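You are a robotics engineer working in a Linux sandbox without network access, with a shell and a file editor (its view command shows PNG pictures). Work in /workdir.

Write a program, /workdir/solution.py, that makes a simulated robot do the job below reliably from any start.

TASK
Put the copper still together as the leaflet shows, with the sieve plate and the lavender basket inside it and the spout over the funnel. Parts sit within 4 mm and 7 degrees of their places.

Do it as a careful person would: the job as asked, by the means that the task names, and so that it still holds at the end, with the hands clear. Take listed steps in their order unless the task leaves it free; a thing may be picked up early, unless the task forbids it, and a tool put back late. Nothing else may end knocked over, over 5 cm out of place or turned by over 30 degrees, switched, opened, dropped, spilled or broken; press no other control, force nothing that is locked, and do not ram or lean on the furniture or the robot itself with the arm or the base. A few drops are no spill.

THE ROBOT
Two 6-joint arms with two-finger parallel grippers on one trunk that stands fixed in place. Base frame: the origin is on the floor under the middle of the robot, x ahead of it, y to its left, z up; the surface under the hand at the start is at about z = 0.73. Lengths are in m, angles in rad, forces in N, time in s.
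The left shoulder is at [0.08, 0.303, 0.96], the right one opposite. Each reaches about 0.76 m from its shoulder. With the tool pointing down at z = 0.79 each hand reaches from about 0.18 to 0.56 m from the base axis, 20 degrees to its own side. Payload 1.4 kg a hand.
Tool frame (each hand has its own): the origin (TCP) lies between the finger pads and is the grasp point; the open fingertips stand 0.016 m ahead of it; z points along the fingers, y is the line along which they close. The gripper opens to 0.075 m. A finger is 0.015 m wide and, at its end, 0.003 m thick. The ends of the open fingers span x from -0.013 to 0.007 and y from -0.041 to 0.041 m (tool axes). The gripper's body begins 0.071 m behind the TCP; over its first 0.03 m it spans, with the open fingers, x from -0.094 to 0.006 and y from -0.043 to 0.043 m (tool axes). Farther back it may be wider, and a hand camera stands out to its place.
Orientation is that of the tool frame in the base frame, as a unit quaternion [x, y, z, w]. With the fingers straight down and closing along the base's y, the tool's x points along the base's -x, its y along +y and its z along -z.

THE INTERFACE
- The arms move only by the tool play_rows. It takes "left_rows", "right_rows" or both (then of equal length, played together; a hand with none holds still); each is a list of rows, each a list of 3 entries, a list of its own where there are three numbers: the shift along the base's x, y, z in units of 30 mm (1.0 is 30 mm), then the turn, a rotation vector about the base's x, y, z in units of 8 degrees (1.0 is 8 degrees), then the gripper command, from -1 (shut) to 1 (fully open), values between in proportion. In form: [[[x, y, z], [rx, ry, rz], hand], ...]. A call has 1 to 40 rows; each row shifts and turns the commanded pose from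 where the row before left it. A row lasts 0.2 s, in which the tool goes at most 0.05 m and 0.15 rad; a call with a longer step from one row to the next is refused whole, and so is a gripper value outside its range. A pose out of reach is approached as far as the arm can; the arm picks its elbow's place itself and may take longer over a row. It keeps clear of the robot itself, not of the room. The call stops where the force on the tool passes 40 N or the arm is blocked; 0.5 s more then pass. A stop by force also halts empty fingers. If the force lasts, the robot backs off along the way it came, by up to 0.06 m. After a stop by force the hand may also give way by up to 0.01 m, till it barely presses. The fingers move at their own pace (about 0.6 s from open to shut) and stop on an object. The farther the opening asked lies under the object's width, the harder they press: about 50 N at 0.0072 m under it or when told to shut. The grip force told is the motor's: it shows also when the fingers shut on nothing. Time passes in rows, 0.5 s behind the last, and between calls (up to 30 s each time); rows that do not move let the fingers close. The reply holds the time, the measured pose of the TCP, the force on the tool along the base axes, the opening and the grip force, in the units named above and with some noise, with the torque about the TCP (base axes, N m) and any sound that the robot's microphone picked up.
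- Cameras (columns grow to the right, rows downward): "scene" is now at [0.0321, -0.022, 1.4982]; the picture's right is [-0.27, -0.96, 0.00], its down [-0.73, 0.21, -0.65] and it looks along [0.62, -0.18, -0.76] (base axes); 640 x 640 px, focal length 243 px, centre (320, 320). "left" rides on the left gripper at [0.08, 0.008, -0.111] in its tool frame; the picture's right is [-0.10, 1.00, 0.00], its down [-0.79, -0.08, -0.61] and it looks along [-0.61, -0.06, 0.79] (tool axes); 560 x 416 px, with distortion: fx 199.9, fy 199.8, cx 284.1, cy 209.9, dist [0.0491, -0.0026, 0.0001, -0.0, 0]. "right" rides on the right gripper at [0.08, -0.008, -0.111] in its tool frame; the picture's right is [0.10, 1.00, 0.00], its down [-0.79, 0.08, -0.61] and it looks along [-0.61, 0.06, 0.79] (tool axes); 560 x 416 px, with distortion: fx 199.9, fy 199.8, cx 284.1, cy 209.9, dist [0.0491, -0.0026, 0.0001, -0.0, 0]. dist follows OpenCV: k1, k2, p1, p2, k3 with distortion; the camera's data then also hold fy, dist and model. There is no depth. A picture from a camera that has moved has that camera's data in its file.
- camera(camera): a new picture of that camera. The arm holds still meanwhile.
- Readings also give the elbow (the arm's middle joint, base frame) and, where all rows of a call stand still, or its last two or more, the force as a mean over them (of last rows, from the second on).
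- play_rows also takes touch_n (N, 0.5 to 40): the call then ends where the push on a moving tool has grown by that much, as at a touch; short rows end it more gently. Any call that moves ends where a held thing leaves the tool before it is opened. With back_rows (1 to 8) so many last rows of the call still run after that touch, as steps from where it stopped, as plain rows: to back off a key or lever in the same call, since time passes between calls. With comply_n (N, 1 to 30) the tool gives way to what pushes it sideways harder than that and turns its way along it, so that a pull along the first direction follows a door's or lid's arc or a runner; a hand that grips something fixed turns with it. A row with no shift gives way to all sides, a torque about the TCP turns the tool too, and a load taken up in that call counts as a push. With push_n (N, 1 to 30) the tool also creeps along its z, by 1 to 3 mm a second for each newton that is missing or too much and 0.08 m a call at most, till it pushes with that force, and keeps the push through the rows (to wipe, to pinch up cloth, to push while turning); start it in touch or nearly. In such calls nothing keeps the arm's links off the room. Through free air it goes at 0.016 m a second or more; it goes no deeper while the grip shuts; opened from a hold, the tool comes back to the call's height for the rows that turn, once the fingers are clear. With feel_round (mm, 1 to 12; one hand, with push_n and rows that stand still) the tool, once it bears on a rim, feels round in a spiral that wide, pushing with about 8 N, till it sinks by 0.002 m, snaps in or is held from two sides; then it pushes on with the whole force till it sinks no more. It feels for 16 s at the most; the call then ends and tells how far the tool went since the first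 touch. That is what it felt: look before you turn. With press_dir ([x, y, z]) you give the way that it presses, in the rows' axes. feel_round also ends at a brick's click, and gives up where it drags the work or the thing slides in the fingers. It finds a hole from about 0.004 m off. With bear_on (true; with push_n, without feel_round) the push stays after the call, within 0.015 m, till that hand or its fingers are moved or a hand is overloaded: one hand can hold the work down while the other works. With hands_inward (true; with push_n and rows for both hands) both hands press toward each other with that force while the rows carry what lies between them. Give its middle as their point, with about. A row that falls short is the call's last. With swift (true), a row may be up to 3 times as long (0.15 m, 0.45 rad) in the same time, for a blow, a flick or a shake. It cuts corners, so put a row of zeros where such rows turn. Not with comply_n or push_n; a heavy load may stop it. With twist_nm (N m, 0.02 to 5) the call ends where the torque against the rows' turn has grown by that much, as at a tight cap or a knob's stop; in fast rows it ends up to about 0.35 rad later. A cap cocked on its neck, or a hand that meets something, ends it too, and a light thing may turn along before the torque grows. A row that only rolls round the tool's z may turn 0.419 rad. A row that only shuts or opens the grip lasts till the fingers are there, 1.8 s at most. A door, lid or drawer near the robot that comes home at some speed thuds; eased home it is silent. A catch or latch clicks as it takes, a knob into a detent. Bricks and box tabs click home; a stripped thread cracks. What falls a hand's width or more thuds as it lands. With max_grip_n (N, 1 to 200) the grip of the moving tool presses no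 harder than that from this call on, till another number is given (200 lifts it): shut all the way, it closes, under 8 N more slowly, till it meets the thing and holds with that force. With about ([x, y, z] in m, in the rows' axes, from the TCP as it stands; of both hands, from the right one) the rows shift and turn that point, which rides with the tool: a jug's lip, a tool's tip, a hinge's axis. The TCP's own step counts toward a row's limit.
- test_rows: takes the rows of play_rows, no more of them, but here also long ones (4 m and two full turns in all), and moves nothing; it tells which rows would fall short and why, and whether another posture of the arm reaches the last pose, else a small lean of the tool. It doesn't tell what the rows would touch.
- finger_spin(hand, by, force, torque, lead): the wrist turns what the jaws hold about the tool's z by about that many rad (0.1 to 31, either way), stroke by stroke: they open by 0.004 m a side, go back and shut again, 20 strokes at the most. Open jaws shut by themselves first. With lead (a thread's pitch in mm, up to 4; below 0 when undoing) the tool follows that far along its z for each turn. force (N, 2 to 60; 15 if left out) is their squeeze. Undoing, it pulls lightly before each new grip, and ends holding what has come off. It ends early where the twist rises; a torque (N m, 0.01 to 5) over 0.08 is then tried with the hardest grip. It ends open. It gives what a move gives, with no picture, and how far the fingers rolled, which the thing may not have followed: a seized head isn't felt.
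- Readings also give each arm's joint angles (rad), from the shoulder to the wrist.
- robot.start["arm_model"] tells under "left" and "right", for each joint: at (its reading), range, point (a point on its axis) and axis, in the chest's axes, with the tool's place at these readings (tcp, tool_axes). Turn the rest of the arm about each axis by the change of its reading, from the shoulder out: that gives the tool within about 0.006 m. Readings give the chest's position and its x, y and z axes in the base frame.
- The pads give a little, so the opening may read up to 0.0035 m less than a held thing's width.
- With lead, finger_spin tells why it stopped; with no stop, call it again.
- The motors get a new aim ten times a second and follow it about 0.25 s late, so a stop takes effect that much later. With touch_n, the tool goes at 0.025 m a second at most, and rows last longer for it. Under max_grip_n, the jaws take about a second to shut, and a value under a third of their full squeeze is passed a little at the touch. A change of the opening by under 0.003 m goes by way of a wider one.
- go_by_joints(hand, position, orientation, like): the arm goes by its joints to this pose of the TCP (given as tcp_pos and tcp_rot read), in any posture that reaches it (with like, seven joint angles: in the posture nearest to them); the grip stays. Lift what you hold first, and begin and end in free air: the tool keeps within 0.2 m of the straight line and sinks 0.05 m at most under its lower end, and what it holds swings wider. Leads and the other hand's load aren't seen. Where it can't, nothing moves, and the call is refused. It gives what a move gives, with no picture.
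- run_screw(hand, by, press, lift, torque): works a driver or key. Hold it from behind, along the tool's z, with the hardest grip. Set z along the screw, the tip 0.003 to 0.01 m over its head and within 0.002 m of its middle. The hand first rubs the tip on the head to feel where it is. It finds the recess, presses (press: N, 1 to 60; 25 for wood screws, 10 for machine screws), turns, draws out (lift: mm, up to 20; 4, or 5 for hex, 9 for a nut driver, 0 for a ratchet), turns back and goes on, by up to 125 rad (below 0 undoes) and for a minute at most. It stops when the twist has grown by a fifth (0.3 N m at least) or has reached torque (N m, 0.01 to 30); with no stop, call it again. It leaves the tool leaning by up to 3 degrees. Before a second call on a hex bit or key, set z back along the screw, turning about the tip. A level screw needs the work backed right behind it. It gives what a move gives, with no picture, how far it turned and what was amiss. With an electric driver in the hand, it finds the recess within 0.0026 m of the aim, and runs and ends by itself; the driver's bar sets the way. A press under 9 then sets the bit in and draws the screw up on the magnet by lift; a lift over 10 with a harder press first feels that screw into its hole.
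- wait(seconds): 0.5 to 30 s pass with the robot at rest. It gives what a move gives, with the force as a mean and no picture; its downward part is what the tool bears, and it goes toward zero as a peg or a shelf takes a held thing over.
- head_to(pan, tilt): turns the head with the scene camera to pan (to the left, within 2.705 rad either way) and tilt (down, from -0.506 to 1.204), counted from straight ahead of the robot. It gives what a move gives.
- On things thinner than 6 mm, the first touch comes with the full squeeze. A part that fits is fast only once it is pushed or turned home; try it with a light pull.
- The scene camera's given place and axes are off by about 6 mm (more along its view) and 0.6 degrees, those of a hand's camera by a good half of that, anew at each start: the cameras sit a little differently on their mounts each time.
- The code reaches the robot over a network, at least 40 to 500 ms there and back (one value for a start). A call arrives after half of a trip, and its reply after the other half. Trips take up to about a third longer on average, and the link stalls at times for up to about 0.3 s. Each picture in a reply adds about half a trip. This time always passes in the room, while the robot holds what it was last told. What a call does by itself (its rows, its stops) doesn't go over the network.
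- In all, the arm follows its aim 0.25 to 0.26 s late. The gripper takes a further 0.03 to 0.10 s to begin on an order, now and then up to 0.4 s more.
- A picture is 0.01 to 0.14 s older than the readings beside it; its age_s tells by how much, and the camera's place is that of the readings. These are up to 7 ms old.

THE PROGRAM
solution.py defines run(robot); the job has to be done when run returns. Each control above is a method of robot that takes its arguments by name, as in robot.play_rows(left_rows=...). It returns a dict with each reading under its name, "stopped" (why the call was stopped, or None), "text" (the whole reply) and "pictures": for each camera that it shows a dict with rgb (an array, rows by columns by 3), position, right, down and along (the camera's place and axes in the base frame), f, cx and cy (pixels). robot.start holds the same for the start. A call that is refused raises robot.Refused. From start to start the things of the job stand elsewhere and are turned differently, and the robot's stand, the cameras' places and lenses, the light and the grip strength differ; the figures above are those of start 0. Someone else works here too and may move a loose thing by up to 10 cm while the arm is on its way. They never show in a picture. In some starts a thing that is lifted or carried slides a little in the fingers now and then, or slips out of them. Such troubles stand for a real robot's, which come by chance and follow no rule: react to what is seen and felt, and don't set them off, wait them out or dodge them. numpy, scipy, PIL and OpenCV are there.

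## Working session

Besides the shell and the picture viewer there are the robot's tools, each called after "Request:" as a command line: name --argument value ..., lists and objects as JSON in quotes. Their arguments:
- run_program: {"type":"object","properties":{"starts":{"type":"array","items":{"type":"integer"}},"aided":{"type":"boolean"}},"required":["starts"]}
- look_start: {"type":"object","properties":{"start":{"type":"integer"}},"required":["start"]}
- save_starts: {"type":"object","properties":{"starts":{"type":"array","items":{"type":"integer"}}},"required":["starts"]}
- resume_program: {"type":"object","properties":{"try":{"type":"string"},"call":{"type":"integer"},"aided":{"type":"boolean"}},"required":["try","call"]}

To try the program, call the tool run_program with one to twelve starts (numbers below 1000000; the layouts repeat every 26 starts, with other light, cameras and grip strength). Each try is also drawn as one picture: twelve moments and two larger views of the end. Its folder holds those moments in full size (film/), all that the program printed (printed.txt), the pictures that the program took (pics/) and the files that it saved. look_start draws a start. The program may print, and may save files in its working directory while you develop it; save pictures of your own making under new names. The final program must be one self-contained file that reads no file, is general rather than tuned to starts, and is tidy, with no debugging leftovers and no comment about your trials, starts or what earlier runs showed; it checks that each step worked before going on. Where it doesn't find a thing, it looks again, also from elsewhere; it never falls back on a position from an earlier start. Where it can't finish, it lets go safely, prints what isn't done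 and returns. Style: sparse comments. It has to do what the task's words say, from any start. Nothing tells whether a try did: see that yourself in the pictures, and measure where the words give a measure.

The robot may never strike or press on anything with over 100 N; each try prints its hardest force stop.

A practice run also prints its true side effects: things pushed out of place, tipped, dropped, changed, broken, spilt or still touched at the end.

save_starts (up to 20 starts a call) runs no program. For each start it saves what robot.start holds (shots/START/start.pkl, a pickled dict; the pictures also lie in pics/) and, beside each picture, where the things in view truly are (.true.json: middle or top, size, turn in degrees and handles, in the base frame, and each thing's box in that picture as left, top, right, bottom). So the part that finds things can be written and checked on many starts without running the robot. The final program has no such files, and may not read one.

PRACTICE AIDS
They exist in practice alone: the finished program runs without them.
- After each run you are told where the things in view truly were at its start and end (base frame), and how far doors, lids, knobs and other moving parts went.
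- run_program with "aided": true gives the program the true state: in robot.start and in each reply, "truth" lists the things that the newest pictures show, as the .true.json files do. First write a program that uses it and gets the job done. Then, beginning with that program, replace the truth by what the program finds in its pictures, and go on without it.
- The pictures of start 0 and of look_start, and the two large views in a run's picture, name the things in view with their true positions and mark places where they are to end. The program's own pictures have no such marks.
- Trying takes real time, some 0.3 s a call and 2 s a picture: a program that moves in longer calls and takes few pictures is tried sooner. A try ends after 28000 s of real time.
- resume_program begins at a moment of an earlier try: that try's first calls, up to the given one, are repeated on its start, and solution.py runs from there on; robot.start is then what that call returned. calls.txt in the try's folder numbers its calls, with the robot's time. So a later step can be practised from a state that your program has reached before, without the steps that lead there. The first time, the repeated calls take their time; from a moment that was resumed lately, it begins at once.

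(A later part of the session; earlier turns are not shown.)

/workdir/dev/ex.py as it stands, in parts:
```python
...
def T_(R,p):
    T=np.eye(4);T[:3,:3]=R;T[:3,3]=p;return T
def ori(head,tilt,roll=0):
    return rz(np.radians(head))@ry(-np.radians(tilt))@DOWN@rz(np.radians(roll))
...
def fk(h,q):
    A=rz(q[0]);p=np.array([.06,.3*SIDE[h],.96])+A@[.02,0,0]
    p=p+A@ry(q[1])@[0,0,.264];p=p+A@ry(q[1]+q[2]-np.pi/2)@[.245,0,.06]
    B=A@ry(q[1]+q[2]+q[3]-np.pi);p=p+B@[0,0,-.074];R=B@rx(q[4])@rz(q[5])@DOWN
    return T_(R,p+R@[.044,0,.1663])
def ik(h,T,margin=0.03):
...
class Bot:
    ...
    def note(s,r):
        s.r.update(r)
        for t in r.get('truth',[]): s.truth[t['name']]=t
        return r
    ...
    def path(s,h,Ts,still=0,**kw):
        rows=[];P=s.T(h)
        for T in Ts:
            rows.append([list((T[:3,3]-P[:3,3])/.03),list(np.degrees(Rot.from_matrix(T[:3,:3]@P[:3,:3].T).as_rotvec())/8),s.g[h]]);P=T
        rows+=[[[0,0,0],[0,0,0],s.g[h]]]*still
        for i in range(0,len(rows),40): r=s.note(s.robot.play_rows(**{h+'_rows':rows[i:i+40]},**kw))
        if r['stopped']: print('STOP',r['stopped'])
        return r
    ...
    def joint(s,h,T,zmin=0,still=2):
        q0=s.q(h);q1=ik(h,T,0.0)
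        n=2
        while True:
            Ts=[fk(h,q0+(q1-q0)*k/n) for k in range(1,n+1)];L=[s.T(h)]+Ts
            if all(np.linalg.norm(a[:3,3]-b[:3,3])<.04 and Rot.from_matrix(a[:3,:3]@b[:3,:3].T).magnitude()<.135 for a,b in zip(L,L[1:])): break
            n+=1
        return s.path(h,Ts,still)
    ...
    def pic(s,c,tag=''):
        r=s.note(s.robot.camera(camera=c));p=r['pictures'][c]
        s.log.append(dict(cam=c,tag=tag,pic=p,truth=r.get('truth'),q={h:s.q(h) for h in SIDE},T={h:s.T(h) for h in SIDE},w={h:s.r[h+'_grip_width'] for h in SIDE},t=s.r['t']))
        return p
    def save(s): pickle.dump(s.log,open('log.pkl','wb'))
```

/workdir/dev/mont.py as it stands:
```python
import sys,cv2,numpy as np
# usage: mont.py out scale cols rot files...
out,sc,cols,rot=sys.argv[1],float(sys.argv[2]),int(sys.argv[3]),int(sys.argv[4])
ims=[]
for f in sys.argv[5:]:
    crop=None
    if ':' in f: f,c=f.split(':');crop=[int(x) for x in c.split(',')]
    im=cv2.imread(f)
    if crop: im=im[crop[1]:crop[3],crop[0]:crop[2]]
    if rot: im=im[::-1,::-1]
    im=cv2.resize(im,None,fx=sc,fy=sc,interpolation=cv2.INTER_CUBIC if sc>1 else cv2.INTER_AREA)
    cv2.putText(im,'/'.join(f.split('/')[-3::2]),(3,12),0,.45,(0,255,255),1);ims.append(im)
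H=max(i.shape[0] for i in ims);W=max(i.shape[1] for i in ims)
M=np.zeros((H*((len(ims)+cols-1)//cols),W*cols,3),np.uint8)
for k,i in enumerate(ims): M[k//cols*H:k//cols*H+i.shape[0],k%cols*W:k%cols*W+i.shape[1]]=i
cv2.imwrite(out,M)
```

View /tmp/a.png

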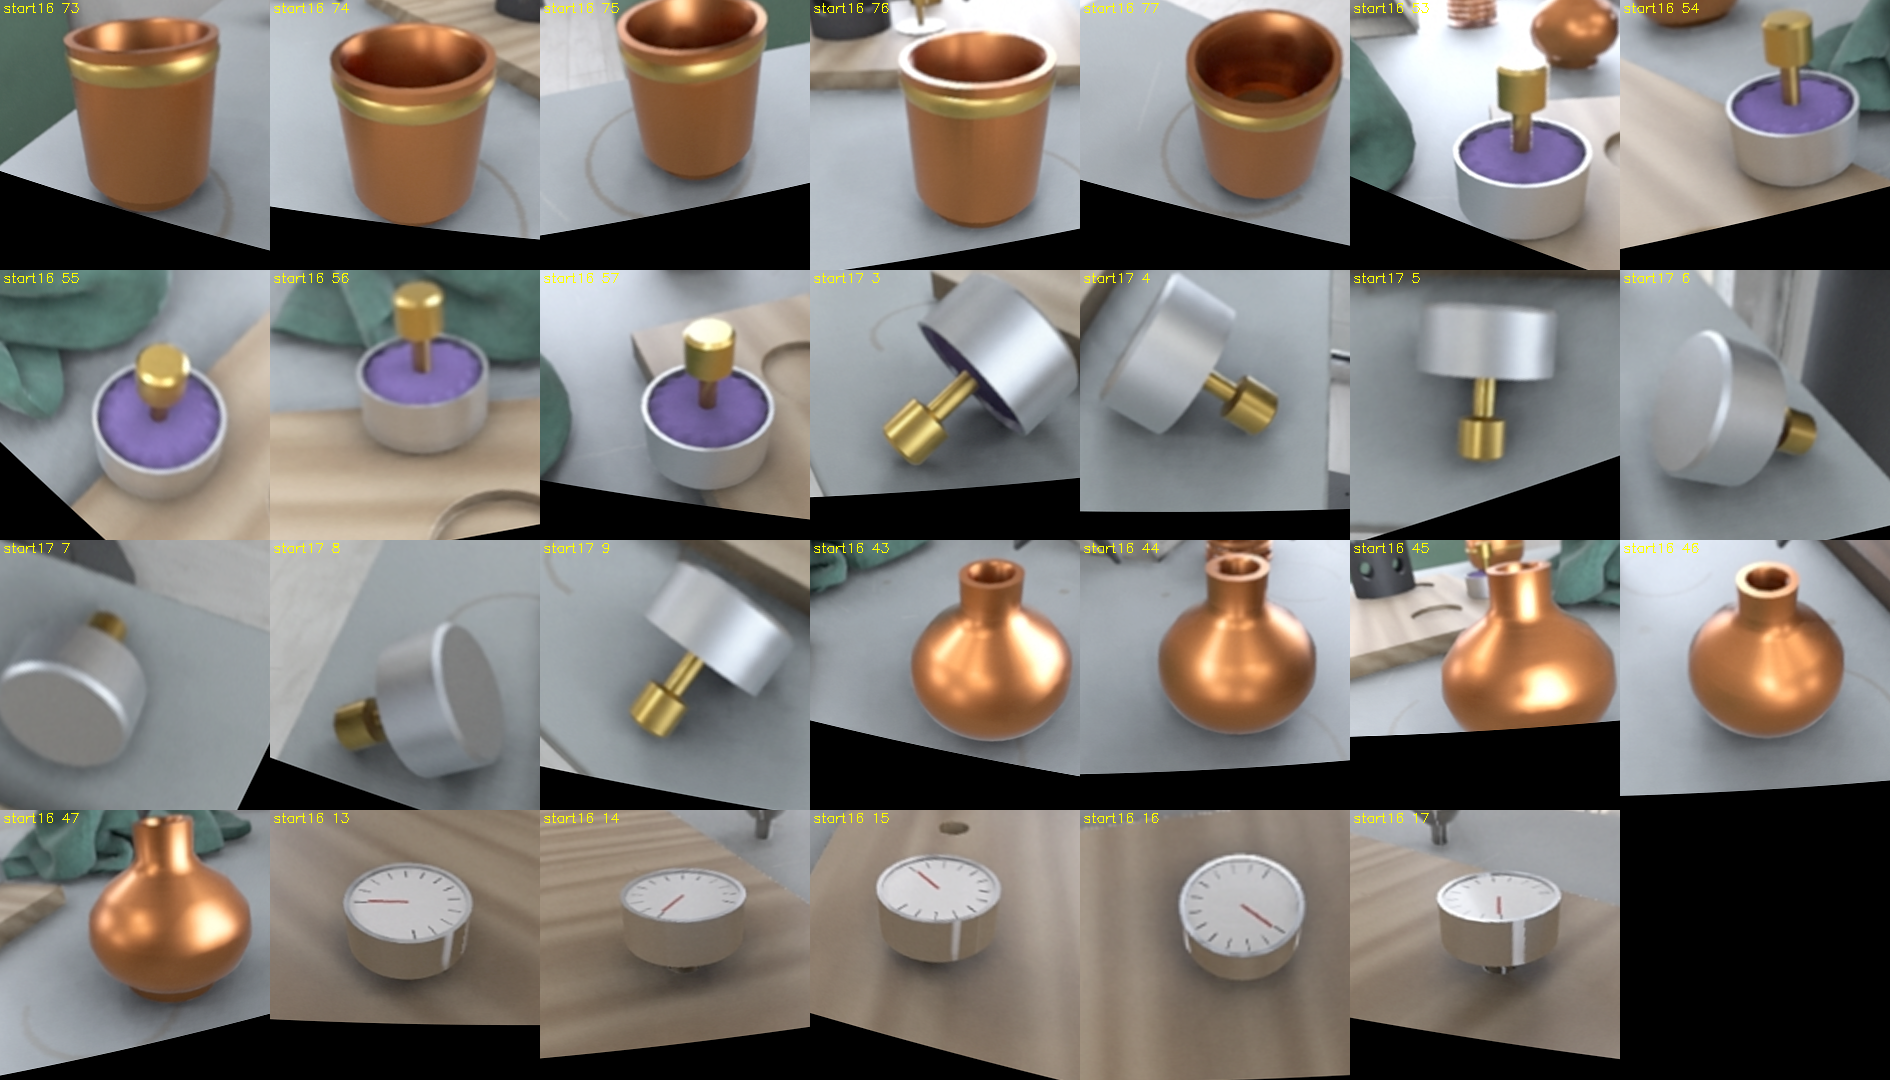

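View /tmp/b.png

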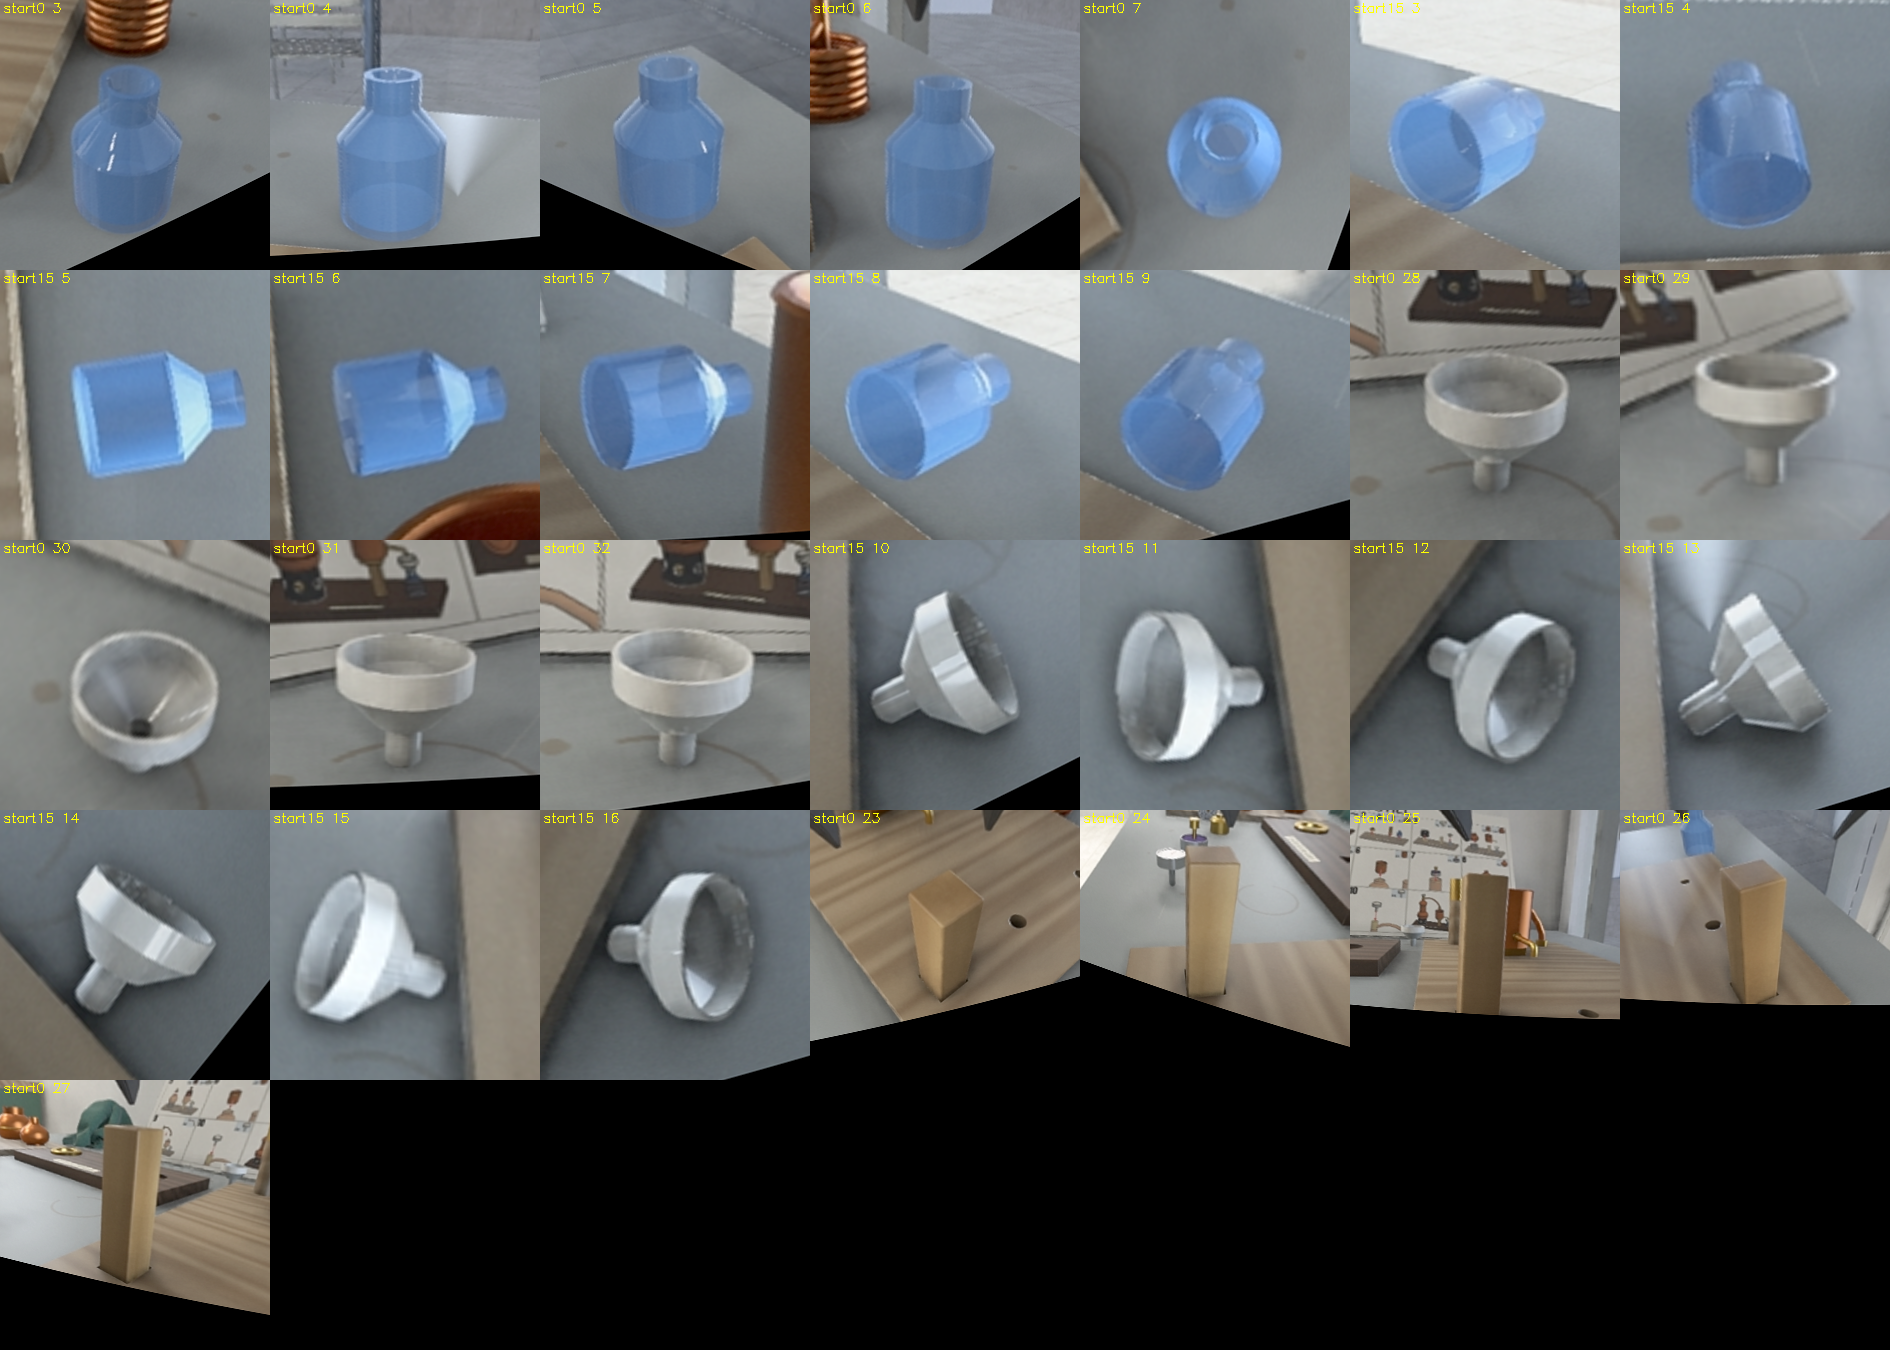

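View /tmp/c.png

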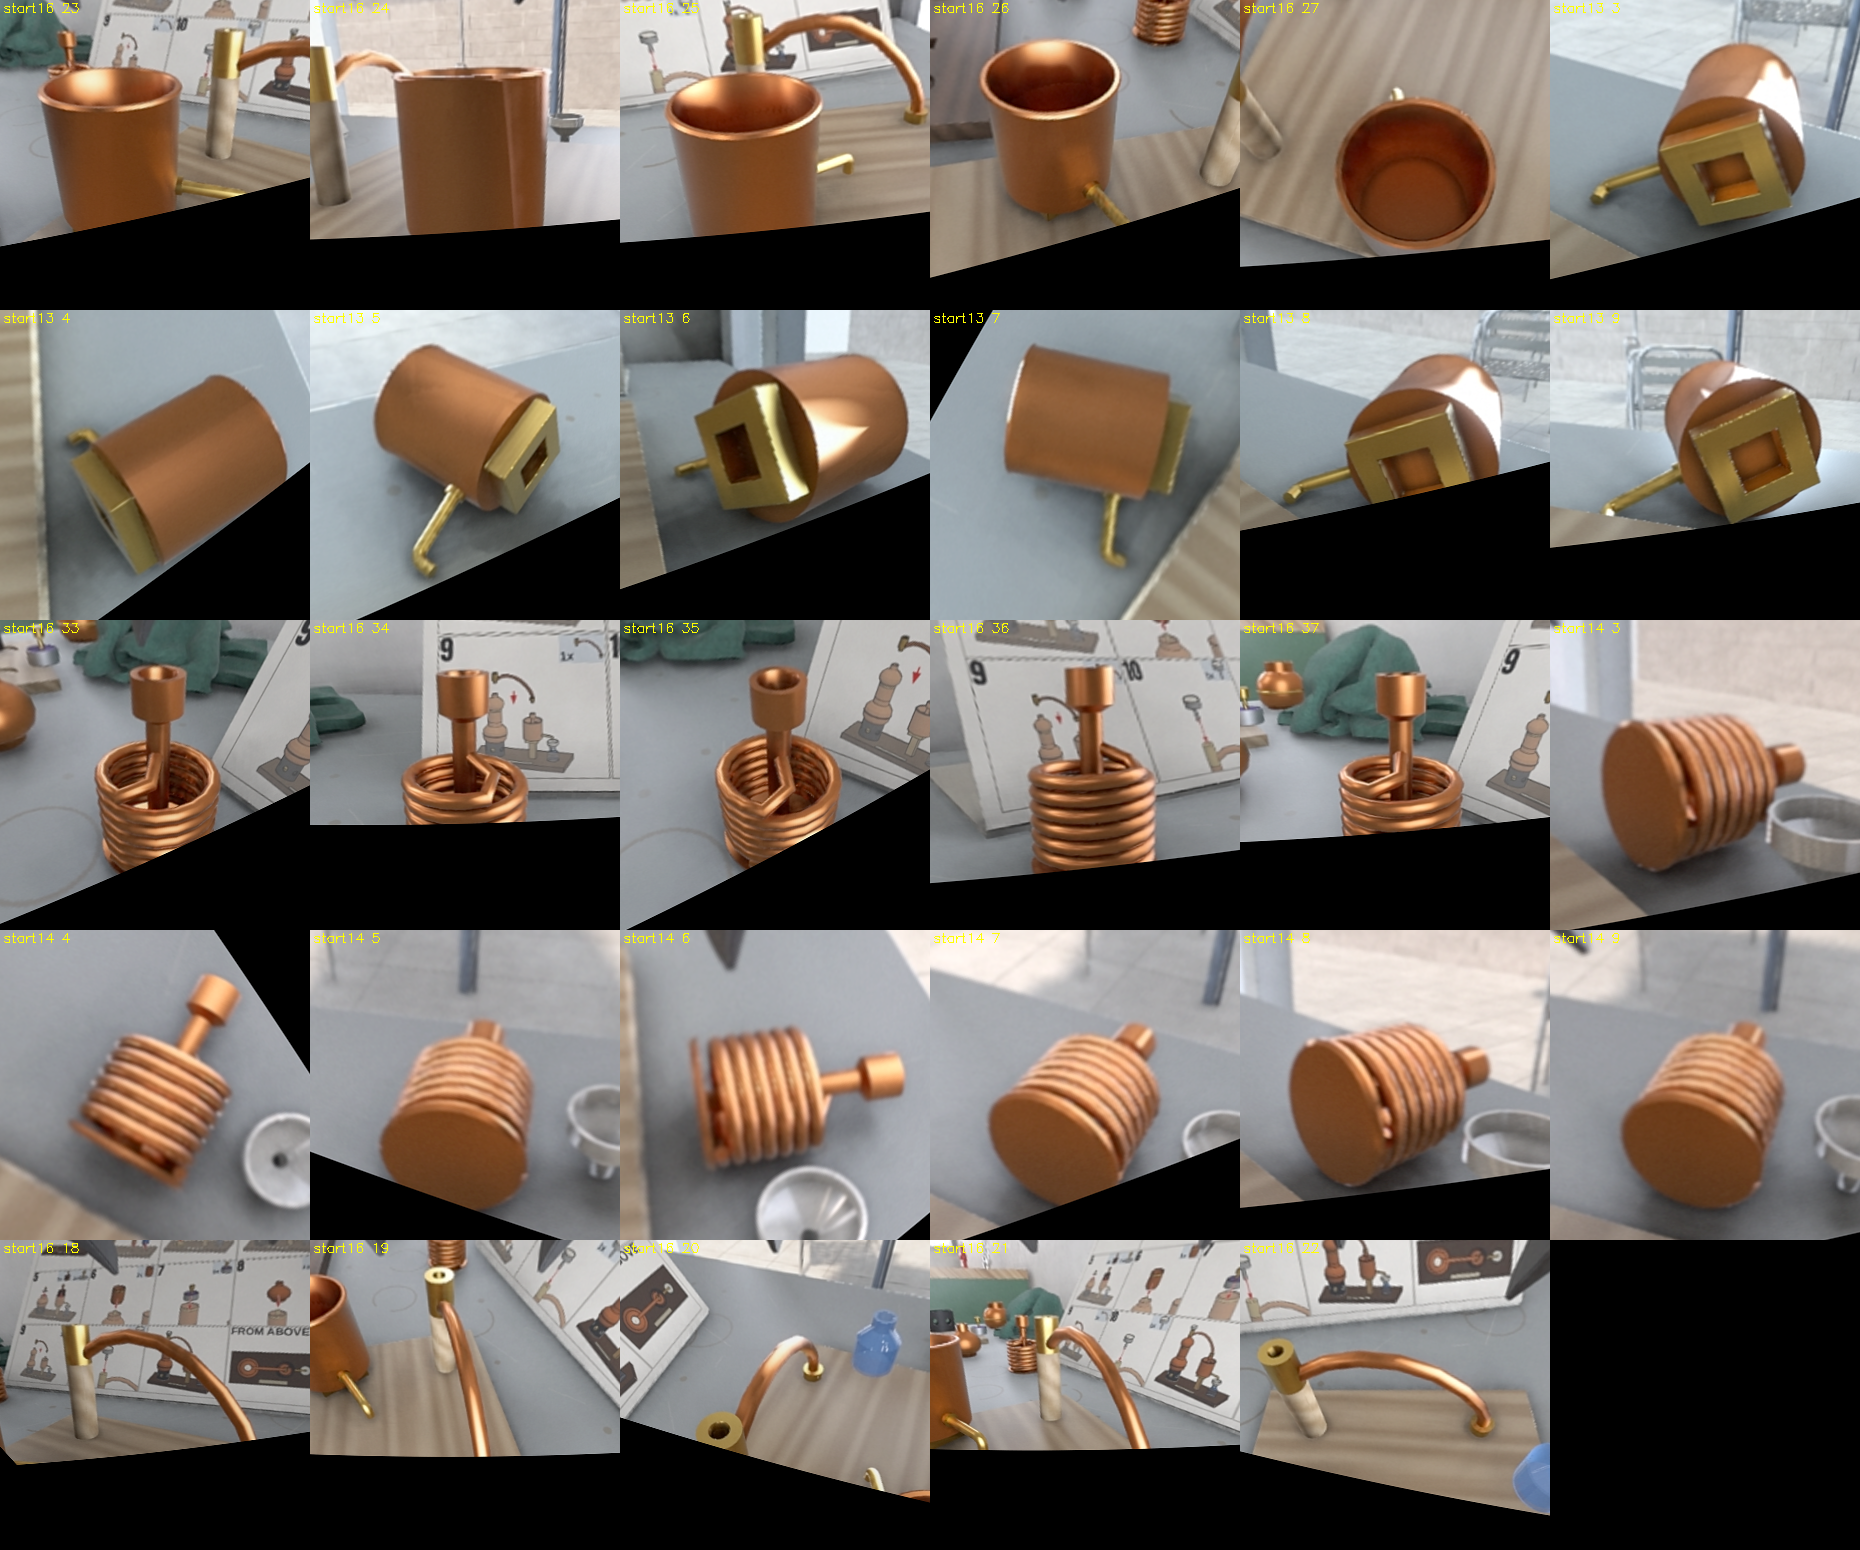

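```bash
cd /workdir; cat > solution.py <<'E'
import sys; sys.path.insert(0,'/workdir/dev')
from ex import *
def run(robot):
    b=Bot(robot);rng=np.random.default_rng(1)
    b.joint('right',T_(ori(30,75,0),[.5,-.15,.96]))
    b.joint('left',T_(ori(-40,15,0),[.43,.08,1.07]))
    for roll,g in [(0,1),(45,1),(90,1),(90,-1),(110,0),(-45,1),(-90,1),(-90,-1),(0,-1)]:
        b.g['right']=g
        b.joint('right',T_(ori(40,80,roll),[.45,.04,.96]),still=3);b.pic('left','grip');b.pic('right','own')
    b.joint('left',T_(ori(-10,15,0),[.4,.25,1.0]))
    h='right';b.g[h]=1
    data=[]
    for T in [T_(ori(10,20),[.48,-.2,.9]),T_(ori(30,0),[.38,-.1,.9])]:
        b.joint(h,T);C=T.copy();q=ik(h,T);q0=q.copy()
        def send(qs):
            nonlocal C
            rows=[]
            for q in qs:
                N=fk(h,q);rows.append([list((N[:3,3]-C[:3,3])/.03),list(np.degrees(Rot.from_matrix(N[:3,:3]@C[:3,:3].T).as_rotvec())/8),1]);C=N
            r=b.note(robot.play_rows(right_rows=rows));data.append((qs,b.q(h),b.T(h),r['right_contact_force']))
            return (b.T(h)-C)[:3,3]*1000,(b.q(h)-qs[-1])*1000
        for k in range(8):
            d=rng.normal(size=6)*.02;send([q0+d]*2)
            print('plain',*send([q0]*2))
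        for k in range(8):
            d=rng.normal(size=6)*.02;send([q0+d]*2)
            a=np.array([1,1,-1.5,1.5,1.5,1.5])*.012
            print('dither',*send([q0+a*s for s in [1,1,-.75,-.75,.55,.55,-.4,-.4,.28,.28,-.18,-.18,.1,.1,0,0]]))
        for j in range(4):
            for s in [1,2,3,4,5,6,7,8,7,6,5,4,3,2,1,0,-1,-2,-1,0]:
                q=q0.copy();q[j]+=s*.002;e=send([q]);print('j',j,s*2,((b.q(h)-q0)*1000).round(0),e[0].round(1))
    pickle.dump(data,open('fric.pkl','wb'))
    b.save()
E
```

```text
(no output)
```

Request:
run_program --starts '[0]'

```text
start 0: the program crashed; ended at 4 s after 1 calls; force stops 0; side effects: none; picture: runs/008_start0/film.png
truly, at the start (base frame, m): still base middle [0.547, -0.224, 0.741], turned -89.0 degrees; spirit burner middle [0.412, -0.117, 0.746], turned -32.0 degrees; stove ring middle [0.446, 0.219, 0.754], turned -94.0 degrees; copper boiler middle [0.575, 0.1, 0.773], turned -95.0 degrees; sieve plate middle [0.398, -0.047, 0.751], turned 150.0 degrees; copper column middle [0.469, 0.005, 0.764], turned -95.0 degrees; lavender basket middle [0.371, -0.203, 0.749], turned -60.0 degrees; onion helmet middle [0.566, -0.004, 0.766], turned -95.0 degrees; square pillar middle [0.37, -0.443, 0.773], turned -87.0 degrees; blue receiving flask middle [0.343, -0.655, 0.754], turned -134.0 degrees; porcelain funnel middle [0.654, -0.378, 0.745], turned 126.0 degrees; cooling bucket middle [0.518, -0.496, 0.781], turned -166.0 degrees; cooling coil middle [0.465, -0.638, 0.769], turned 104.0 degrees; swan neck middle [0.591, -0.499, 0.782], turned -87.0 degrees; thermometer middle [0.348, -0.301, 0.745], turned -158.0 degrees; boiler board middle [0.479, 0.056, 0.736], turned -95.0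 degrees
truly, at the end (base frame, m): still base middle [0.547, -0.224, 0.741], turned -89.0 degrees; spirit burner middle [0.412, -0.117, 0.746], turned -32.0 degrees; stove ring middle [0.446, 0.219, 0.754], turned -94.0 degrees; copper boiler middle [0.575, 0.1, 0.773], turned -95.0 degrees; sieve plate middle [0.398, -0.047, 0.751], turned 150.0 degrees; copper column middle [0.469, 0.005, 0.764], turned -95.0 degrees; lavender basket middle [0.371, -0.203, 0.749], turned -60.0 degrees; onion helmet middle [0.566, -0.004, 0.766], turned -95.0 degrees; square pillar middle [0.37, -0.443, 0.773], turned -87.0 degrees; porcelain funnel middle [0.654, -0.378, 0.745], turned 126.0 degrees; cooling bucket middle [0.518, -0.496, 0.781], turned -166.0 degrees; swan neck middle [0.591, -0.499, 0.782], turned -87.0 degrees; thermometer middle [0.348, -0.301, 0.745], turned -158.0 degrees; boiler board middle [0.479, 0.056, 0.736], turned -95.0 degrees; green t-shirt middle [0.763, -0.006, 0.762], its own corners (two of the hem, then the upper outer ends) [[0.684, -0.01, 0.731], [0.756, -0.002, 0.731], [0.812, -0.104, 0.731], [0.708, 0.071, 0.731]], the middle of its top edge [0.847, -0.028, 0.735], 21% lying open; still leaflet middle [0.809, -0.353, 0.863], turned -88.0 degrees
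Traceback (most recent call last):
  File "solution.py", line 6, in run
    b.joint('left',T_(ori(-40,15,0),[.43,.08,1.07]))
    ~~~~~~~^^^^^^^^^^^^^^^^^^^^^^^^^^^^^^^^^^^^^^^^^
  File "/workdir/dev/ex.py", line 62, in joint
    Ts=[fk(h,q0+(q1-q0)*k/n) for k in range(1,n+1)];L=[s.T(h)]+Ts
                 ~~^~~
TypeError: unsupported operand type(s) for -: 'NoneType' and 'float'
```

```bash
cd /workdir; head -96 runs/008_start0/printed.txt | cut -c1-100 | awk 'NR<=16 || NR%1==0' | sed 's/  */ /g'; python3 dev/mont.py /tmp/a.png 1.15 3 1 $(ls runs/008_start0/pics/*_left.png | tail -9 | sed 's/$/:0,0,560,260/')
```

```text
Traceback (most recent call last):
 File "solution.py", line 6, in run
 b.joint('left',T_(ori(-40,15,0),[.43,.08,1.07]))
 ~~~~~~~^^^^^^^^^^^^^^^^^^^^^^^^^^^^^^^^^^^^^^^^^
 File "/workdir/dev/ex.py", line 62, in joint
 Ts=[fk(h,q0+(q1-q0)*k/n) for k in range(1,n+1)];L=[s.T(h)]+Ts
 ~~^~~
TypeError: unsupported operand type(s) for -: 'NoneType' and 'float'
```

View /tmp/a.png

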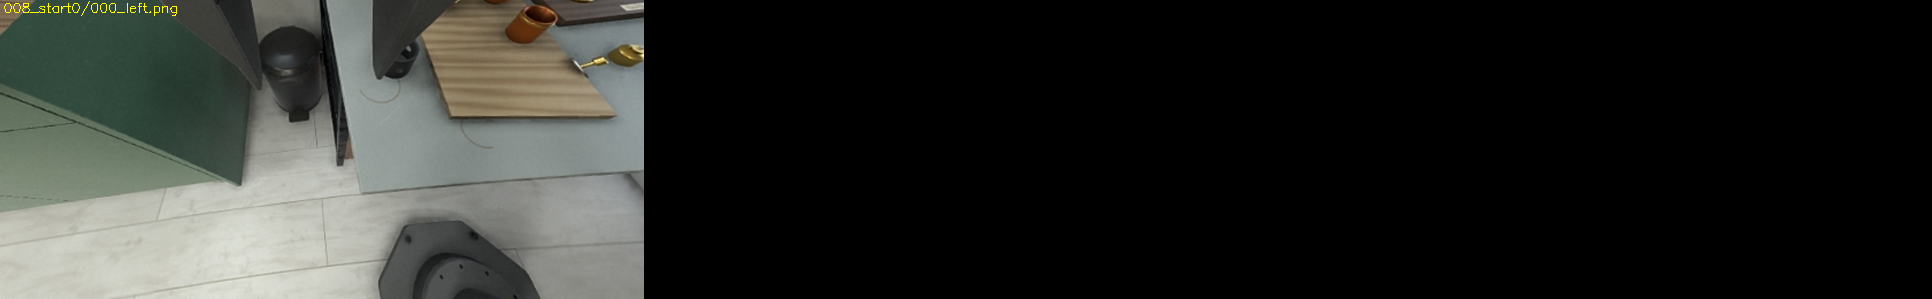

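```bash
cd /workdir; sed -i 's/ori(-40,15,0),\[.43,.08,1.07\]/ori(-35,35,0),[.49,.03,1.07]/' solution.py; python3 -c "
import sys; sys.path.insert(0,'dev')
from ex import *
print(ik('left',T_(ori(-35,35,0),[.49,.03,1.07])),ik('left',T_(ori(-10,15,0),[.4,.25,1.0])),[ik('right',T_(ori(40,80,r),[.45,.04,.96])) is not None for r in (0,90,110,-90)],ik('right',T_(ori(30,0),[.38,-.1,.9])))"
```

```text
[-0.5541  0.6997  0.5692  1.2626 -0.0326 -0.0466] [-0.146   0.202   1.5102  1.1677 -0.0074 -0.0276] [True, True, True, True] [ 0.5549  0.6119  1.3415  1.1882  0.     -0.0313]
```

Request:
run_program --starts '[0]' --aided true

```text
start 0: the program ran to its end; ended at 363 s after 256 calls; force stops 0; side effects: none; picture: runs/009_start0/film.png
truly, at the start (base frame, m): still base middle [0.547, -0.224, 0.741], turned -89.0 degrees; spirit burner middle [0.412, -0.117, 0.746], turned -32.0 degrees; stove ring middle [0.446, 0.219, 0.754], turned -94.0 degrees; copper boiler middle [0.575, 0.1, 0.773], turned -95.0 degrees; sieve plate middle [0.398, -0.047, 0.751], turned 150.0 degrees; copper column middle [0.469, 0.005, 0.764], turned -95.0 degrees; lavender basket middle [0.371, -0.203, 0.749], turned -60.0 degrees; onion helmet middle [0.566, -0.004, 0.766], turned -95.0 degrees; square pillar middle [0.37, -0.443, 0.773], turned -87.0 degrees; blue receiving flask middle [0.343, -0.655, 0.754], turned -134.0 degrees; porcelain funnel middle [0.654, -0.378, 0.745], turned 126.0 degrees; cooling bucket middle [0.518, -0.496, 0.781], turned -166.0 degrees; cooling coil middle [0.465, -0.638, 0.769], turned 104.0 degrees; swan neck middle [0.591, -0.499, 0.782], turned -87.0 degrees; thermometer middle [0.348, -0.301, 0.745], turned -158.0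 degrees; boiler board middle [0.479, 0.056, 0.736], turned -95.0 degrees
truly, at the end (base frame, m): still base middle [0.547, -0.224, 0.741], turned -89.0 degrees; spirit burner middle [0.412, -0.117, 0.746], turned -32.0 degrees; stove ring middle [0.446, 0.219, 0.754], turned -94.0 degrees; copper boiler middle [0.575, 0.1, 0.773], turned -95.0 degrees; sieve plate middle [0.398, -0.047, 0.751], turned 150.0 degrees; copper column middle [0.469, 0.005, 0.764], turned -95.0 degrees; lavender basket middle [0.371, -0.203, 0.749], turned -60.0 degrees; onion helmet middle [0.566, -0.004, 0.766], turned -95.0 degrees; porcelain funnel middle [0.654, -0.378, 0.745], turned 126.0 degrees; cooling coil middle [0.465, -0.638, 0.769], turned 104.0 degrees; swan neck middle [0.591, -0.499, 0.782], turned -87.0 degrees; thermometer middle [0.348, -0.301, 0.745], turned -158.0 degrees; boiler board middle [0.479, 0.056, 0.736], turned -95.0 degrees; green t-shirt middle [0.763, -0.006, 0.762], its own corners (two of the hem, then the upper outer ends) [[0.684, -0.01, 0.731], [0.756, -0.002, 0.731], [0.812, -0.104, 0.731], [0.708, 0.071, 0.731]], the middle of its top edge [0.847, -0.028, 0.735], 21% lying open
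.4 -0.   1.6]
j 1 10 [  0.  16. -11.  13.   2.   1.] [0.4 0.2 0.5]
j 1 8 [  2.  16. -11.  13.   2.   0.] [-0.6  0.7 -0.1]
j 1 6 [-2. 15. -8.  8.  5.  1.] [-0.2  0.2 -1.5]
j 1 4 [ 0. 15. -8.  9.  4.  1.] [-1.1  0.2 -1.7]
j 1 2 [ 0. 15. -8.  9.  4.  1.] [-0.9 -0.1 -2.3]
j 1 0 [-2. 11. -8.  9.  4.  1.] [-0.3 -0.4 -2. ]
j 1 -2 [-2.  9. -9. 13.  4.  1.] [-0.8 -0.6 -1.7]
j 1 -4 [  0.   8. -11.  13.   4.   1.] [-0.8  0.3 -1.5]
j 1 -2 [ -2.   8. -11.  13.   4.   1.] [-0.3 -0.2 -0.5]
j 1 0 [-2.  8. -9. 11.  4.  1.] [0.  0.1 0. ]
j 2 2 [ 0.  6. -6. 11.  5.  1.] [-0.6  0.4  0. ]
j 2 4 [-3.  4. -4.  9.  4.  3.] [ 0.  -0.5  0.6]
j 2 6 [ 0.  6. -2.  9.  4.  1.] [-0.2  0.2  0.5]
j 2 8 [-2.  4.  3.  8.  4.  1.] [-0.5 -0.4 -0.2]
j 2 10 [-2.  4.  1. 11.  4.  1.] [-0.2  0.1  0.8]
j 2 12 [-2.  4.  1.  9.  4.  1.] [0.3 0.5 1.1]
j 2 14 [-2.  4.  3.  9.  4.  1.] [0.8 0.8 1.3]
j 2 16 [0. 4. 6. 8. 4. 1.] [0.5 0.8 0.8]
j 2 14 [2. 4. 6. 8. 4. 1.] [-0.4  0.8  0.6]
j 2 12 [0. 4. 6. 8. 4. 1.] [-0.6  0.5  0. ]
j 2 10 [0. 4. 5. 9. 4. 1.] [-1.  -0.1 -0.2]
j 2 8 [ 0.  4. -4. 15.  4.  1.] [-0.   0.4  1.8]
j 2 6 [ 0.  4. -4. 13.  4.  1.] [-0.5  0.1  1.3]
j 2 4 [ 2.  2. -1.  8.  4.  1.] [-1.1  0.5  0.6]
j 2 2 [ 0.  2. -8. 13.  4.  1.] [-0.7  0.4  1.6]
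j 2 0 [  0.   2. -15.  15.   4.   1.] [0.1 0.8 2.9]
j 2 -2 [ -2.   2. -15.  13.   4.   1.] [0.2 0.5 2.1]
j 2 -4 [ -3.   4. -22.  18.   4.   1.] [ 0.6 -0.1  2.9]
j 2 -2 [ -2.   4. -23.  16.   4.   1.] [1.1 1.1 3.8]
j 2 0 [ -2.   2. -16.  16.   4.   1.] [1.  0.3 3.6]
j 3 2 [ 0.  2. -9. 15.  4.  1.] [-0.4 -0.   1.5]
j 3 4 [ 0.  2. -9. 15.  5.  1.] [-0.6  0.4  1.2]
j 3 6 [-2.  2. -9. 13.  4.  1.] [0.5 0.2 1. ]
j 3 8 [-2.  2. -9. 13.  4.  1.] [0.8 0.6 0.9]
j 3 10 [-2.  2. -6. 13.  4.  3.] [0.9 0.5 0.6]
j 3 12 [-2.  2. -6. 18.  4.  3.] [0.2 0.3 1.2]
j 3 14 [ 0.  4. -6. 20.  4.  1.] [-0.3  0.2  0.2]
j 3 16 [ 0.  2. -4. 20.  2.  1.] [0.4 0.2 0.3]
j 3 14 [ 0.  2. -4. 20.  2.  1.] [-0.  -0.   0.4]
j 3 12 [ 0.  2. -4. 20.  2.  1.] [-0.5 -0.3  0.5]
j 3 10 [-2.  2. -6. 20.  2.  1.] [-0.7 -0.7  0.6]
j 3 8 [-2.  2. -6. 20.  2.  1.] [-1.  -0.9  0.7]
j 3 6 [ -3.   2. -13.  22.   2.   1.] [ 0.1 -0.5  2.2]
j 3 4 [ -2.   6. -16.  22.   2.   1.] [0. 0. 2.]
j 3 2 [ -2.   6. -16.  20.   2.   1.] [-0.1  0.2  2.3]
j 3 0 [ -2.   6. -16.  20.   2.   1.] [-0.4 -0.2  2.2]
j 3 -2 [ -2.   6. -16.  20.   2.   1.] [-0.7 -0.3  2.2]
j 3 -4 [ 0.  4. -8.  4.  2.  1.] [-0.1 -0.   0.3]
j 3 -2 [ 0.  4. -8.  9.  4.  1.] [-0.6 -0.4  0.7]
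j 3 0 [ 0.  4. -8.  9.  4.  1.] [-0.2 -0.1  0.7]
```

```bash
cd /workdir; head -96 runs/009_start0/printed.txt | cut -c1-100 | sed 's/  */ /g'; python3 dev/mont.py /tmp/a.png 1.15 3 1 $(ls runs/009_start0/pics/*_left.png | tail -9 | sed 's/$/:0,0,560,260/')
```

```text
plain [-0.7 -0.1 -0.1] [-1.9513 -0.6776 2.6489 -1.1042 4.791 -3.2772]
plain [ 0.2 -2.4 1.1] [-5.9513 -0.6776 -4.3511 5.8958 3.791 1.7228]
plain [ 0.7 -2.3 2.5] [-5.9513 -4.6776 -2.3511 2.8958 -0.209 -1.2772]
plain [ 1.6 -2.4 3.9] [-8.9513 -6.6776 -5.3511 2.8958 8.791 3.7228]
plain [ 1.8 -1.4 3. ] [-5.9513 -6.6776 -2.3511 -4.1042 1.791 -1.2772]
plain [-0.6 1.6 5.9] [ 3.0487 -14.6776 -0.3511 3.8958 3.791 -3.2772]
plain [ 0.9 -2. 4.9] [ -3.9513 -11.6776 -0.3511 3.8958 -3.209 -8.2772]
plain [ 0.6 -2. 4.3] [ -5.9513 -13.6776 4.6489 -3.1042 -0.209 -3.2772]
dither [ 0. -0.4 4.8] [ 0.0487 -9.6776 -5.3511 7.8958 -1.209 -3.2772]
dither [ 0.3 -1.4 2.2] [-3.9513 -0.6776 -7.3511 9.8958 -0.209 -3.2772]
dither [0.2 0.3 2.7] [ 1.0487 -2.6776 -7.3511 7.8958 -3.209 -5.2772]
dither [ 1.2 -0.8 2.3] [-1.9513 -2.6776 -5.3511 2.8958 -0.209 -1.2772]
dither [ 0.3 -0.8 1.6] [-1.9513 -4.6776 -0.3511 0.8958 -0.209 -1.2772]
dither [ 1.7 -1.1 4.2] [ -3.9513 -4.6776 -11.3511 7.8958 -0.209 -1.2772]
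dither [ 1.2 -0.7 5. ] [-1.9513 -7.6776 -7.3511 5.8958 -1.209 -1.2772]
dither [ 1.4 -1.1 2.5] [-3.9513 -2.6776 -4.3511 0.8958 1.791 -1.2772]
j 0 2 [-4. -3. -4. 1. 2. -1.] [ 1.6 -1.9 2.5]
j 0 4 [-2. -3. -5. 3. 2. -1.] [ 1.8 -1.7 3. ]
j 0 6 [ 0. -3. -9. 3. 2. -3.] [ 2.6 -1.9 3.6]
j 0 8 [ 3. -3. -9. 4. 2. -5.] [ 2.3 -1.3 3.8]
j 0 10 [ 3. -3. -9. 4. 2. -0.] [ 2.6 -2.1 3.7]
j 0 12 [ 5. -3. -9. 4. 2. -0.] [ 2.2 -2.1 4. ]
j 0 14 [ 5. -3. -9. 4. 2. -0.] [ 2.4 -3. 3.9]
j 0 16 [ 8. -3. -9. 4. 2. -0.] [ 2.7 -2.4 3.8]
j 0 14 [ 8. -3. -9. 4. 2. -0.] [ 2.4 -1.6 3.8]
j 0 12 [ 8. -3. -9. 4. 2. -0.] [ 2.2 -0.7 3.9]
j 0 10 [ 3. -3. -9. 4. 2. -0.] [ 2.3 -1.7 3.5]
j 0 8 [ 3. -3. -9. 4. 2. 2.] [ 2.2 -1. 3.8]
j 0 6 [ 5. -5. -9. 4. -0. -3.] [ 2. -0. 3.9]
j 0 4 [ 3. -3. -9. 4. 2. -3.] [1.7 0.8 3.8]
j 0 2 [ 1. -3. -9. 4. 2. -3.] [1.9 0.8 4. ]
j 0 0 [ 1. -3. -9. 4. 2. -3.] [1.7 1.6 3.9]
j 0 -2 [ 0. -3. -9. 4. 2. -1.] [1.8 1.4 3.9]
j 0 -4 [-2. -3. -9. 4. -0. -5.] [1.7 1.3 3.8]
j 0 -2 [-2. -3. -9. 4. 2. -5.] [1.9 0.4 3.7]
j 0 0 [ 0. -3. -9. 4. 2. -5.] [2. 0.4 3.7]
j 1 2 [-2. -3. -9. 3. 2. -3.] [ 2.4 -0.4 4.4]
j 1 4 [ -2. 2. -19. 17. 2. -3.] [ 2.1 -0.3 5.5]
j 1 6 [ -2. 2. -19. 15. 2. -3.] [2.2 0.2 6.2]
j 1 8 [ -2. 2. -18. 11. 2. -3.] [ 2.9 -0.1 6.8]
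j 1 10 [ -2. 2. -12. 8. 2. -3.] [ 2.7 -0.3 6.2]
j 1 12 [ -2. 9. -12. 10. -0. -3.] [ 1.5 -0.1 4.1]
j 1 14 [ 0. 11. -12. 10. -0. -3.] [1.6 0.2 4.5]
j 1 16 [ 0. 11. -12. 10. -0. -3.] [1.7 0.2 5.3]
j 1 14 [ 0. 11. -12. 10. -0. -3.] [1.6 0.2 4.5]
j 1 12 [ -4. 13. -16. 11. 2. -3.] [ 2.5 -0.7 3.8]
j 1 10 [ -2. 13. -16. 10. 2. -3.] [ 2.5 -0.5 3.2]
j 1 8 [ 0. 13. -18. 11. -0. -3.] [2.1 0.8 2.5]
j 1 6 [ 0. 11. -16. 8. -1. -3.] [2.9 0.8 2.5]
j 1 4 [ -4. 11. -16. 8. -0. -3.] [ 2.9 -0.6 1.3]
j 1 2 [ -2. 11. -16. 10. -0. -3.] [ 2.3 -0.2 0.3]
j 1 0 [-4. 2. -9. 4. 2. -3.] [ 1.7 -0.5 1.4]
j 1 -2 [-4. 4. -9. 4. 2. -3.] [ 1.6 -1.2 0.5]
j 1 -4 [ -4. 2. -11. 6. 2. -3.] [ 1.4 -1. 0.2]
j 1 -2 [-4. 2. -9. 6. 2. -3.] [ 1.6 -0.8 1.2]
j 1 0 [ -4. 2. -11. 6. 2. -3.] [ 1.8 -0.9 1.9]
j 2 2 [ -4. 2. -11. 8. 2. -3.] [ 2. -0.6 2.4]
j 2 4 [-2. 2. -9. 6. 2. -3.] [ 2. -0.1 2.1]
j 2 6 [-6. 0. -4. 4. 2. -1.] [ 2.2 -1.3 2.3]
j 2 8 [-2. 2. -4. 6. 2. -3.] [ 2.3 -0.3 2.6]
j 2 10 [-4. 0. -2. 4. 2. -3.] [ 2.7 -0.6 2.8]
j 2 12 [ 0. 0. 5. 4. -0. -3.] [1.2 0.4 1.4]
j 2 14 [-4. 0. 5. 4. 2. -3.] [ 1.7 -0.6 2. ]
j 2 16 [-4. 0. 9. 1. 2. -3.] [ 2.2 -0.7 1.9]
j 2 14 [-2. 2. 5. 4. -0. -3.] [ 1.5 -0. 1.7]
j 2 12 [-4. 0. 5. 4. 2. -3.] [ 1.3 -0.7 1.6]
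j 2 10 [-2. 0. 2. 6. 2. -3.] [ 1.2 -0.2 1.7]
j 2 8 [-4. 2. -7. 11. 2. -3.] [ 1.9 -0.8 3.3]
j 2 6 [ 0. 0. -7. 8. -1. -3.] [2.6 0.2 3.7]
j 2 4 [-2. 0. -7. 8. -0. -3.] [ 1.7 -0.7 2.3]
j 2 2 [-2. 2. -9. 8. -0. -3.] [ 1.4 -1.1 1.9]
j 2 0 [ -2. 2. -16. 13. -0. -3.] [ 1.7 -0.4 3. ]
j 2 -2 [ -6. 2. -19. 15. 2. -3.] [ 1.8 -1.5 3.6]
j 2 -4 [ -4. 2. -19. 15. -0. -3.] [ 1.4 -1.3 3.3]
j 2 -2 [ -2. 0. -19. 15. -0. -3.] [ 1.9 -0.8 4.2]
j 2 0 [ -6. 0. -19. 13. -0. -1.] [ 2.6 -1.6 4.4]
j 3 2 [ -4. 2. -19. 15. -0. -3.] [ 3. -1.1 4.3]
j 3 4 [ -2. 0. -16. 13. -0. -3.] [ 2.5 -0.6 3.5]
j 3 6 [ -2. 0. -16. 13. -0. -3.] [ 2.9 -0.5 3.4]
j 3 8 [ 0. 0. -9. 15. -1. -3.] [1.1 0.1 1.8]
j 3 10 [ -4. 0. -11. 17. -0. -3.] [ 1.6 -0.9 2.5]
j 3 12 [ -2. 0. -12. 20. -0. -3.] [ 1.6 -0.9 2.7]
j 3 14 [ -2. 0. -11. 20. -0. -3.] [ 2.1 -0.7 2.8]
j 3 16 [-2. 0. -9. 20. -0. -3.] [ 2. -0.3 2.4]
j 3 14 [-2. 0. -9. 20. -0. -3.] [ 1.5 -0.4 2.4]
j 3 12 [ 0. 0. -11. 20. -0. -3.] [ 1. -0.1 2.4]
j 3 10 [ 0. 0. -12. 22. -0. -3.] [ 1. -0.1 2.8]
j 3 8 [ 0. -1. -12. 13. -3. -3.] [ 2.4 -0.1 3.3]
j 3 6 [ 0. -1. -11. 13. -1. -3.] [ 1.3 -0.3 2.8]
j 3 4 [ -2. 0. -11. 13. -1. -3.] [ 0.8 -1. 2.1]
j 3 2 [ -2. 0. -12. 15. -1. -3.] [ 0.9 -0.8 2.8]
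j 3 0 [-2. 0. -5. 3. -1. -3.] [ 1.6 -0.4 1.4]
j 3 -2 [-6. 0. -9. 4. -0. -1.] [ 1.6 -1.9 2.1]
j 3 -4 [ -4. 0. -12. 6. -0. -3.] [ 1.7 -1.2 3. ]
j 3 -2 [ -2. 0. -12. 6. -1. -3.] [ 2. -0.6 3.1]
j 3 0 [ -4. 0. -12. 6. -0. -3.] [ 2.6 -0.8 3.2]
```

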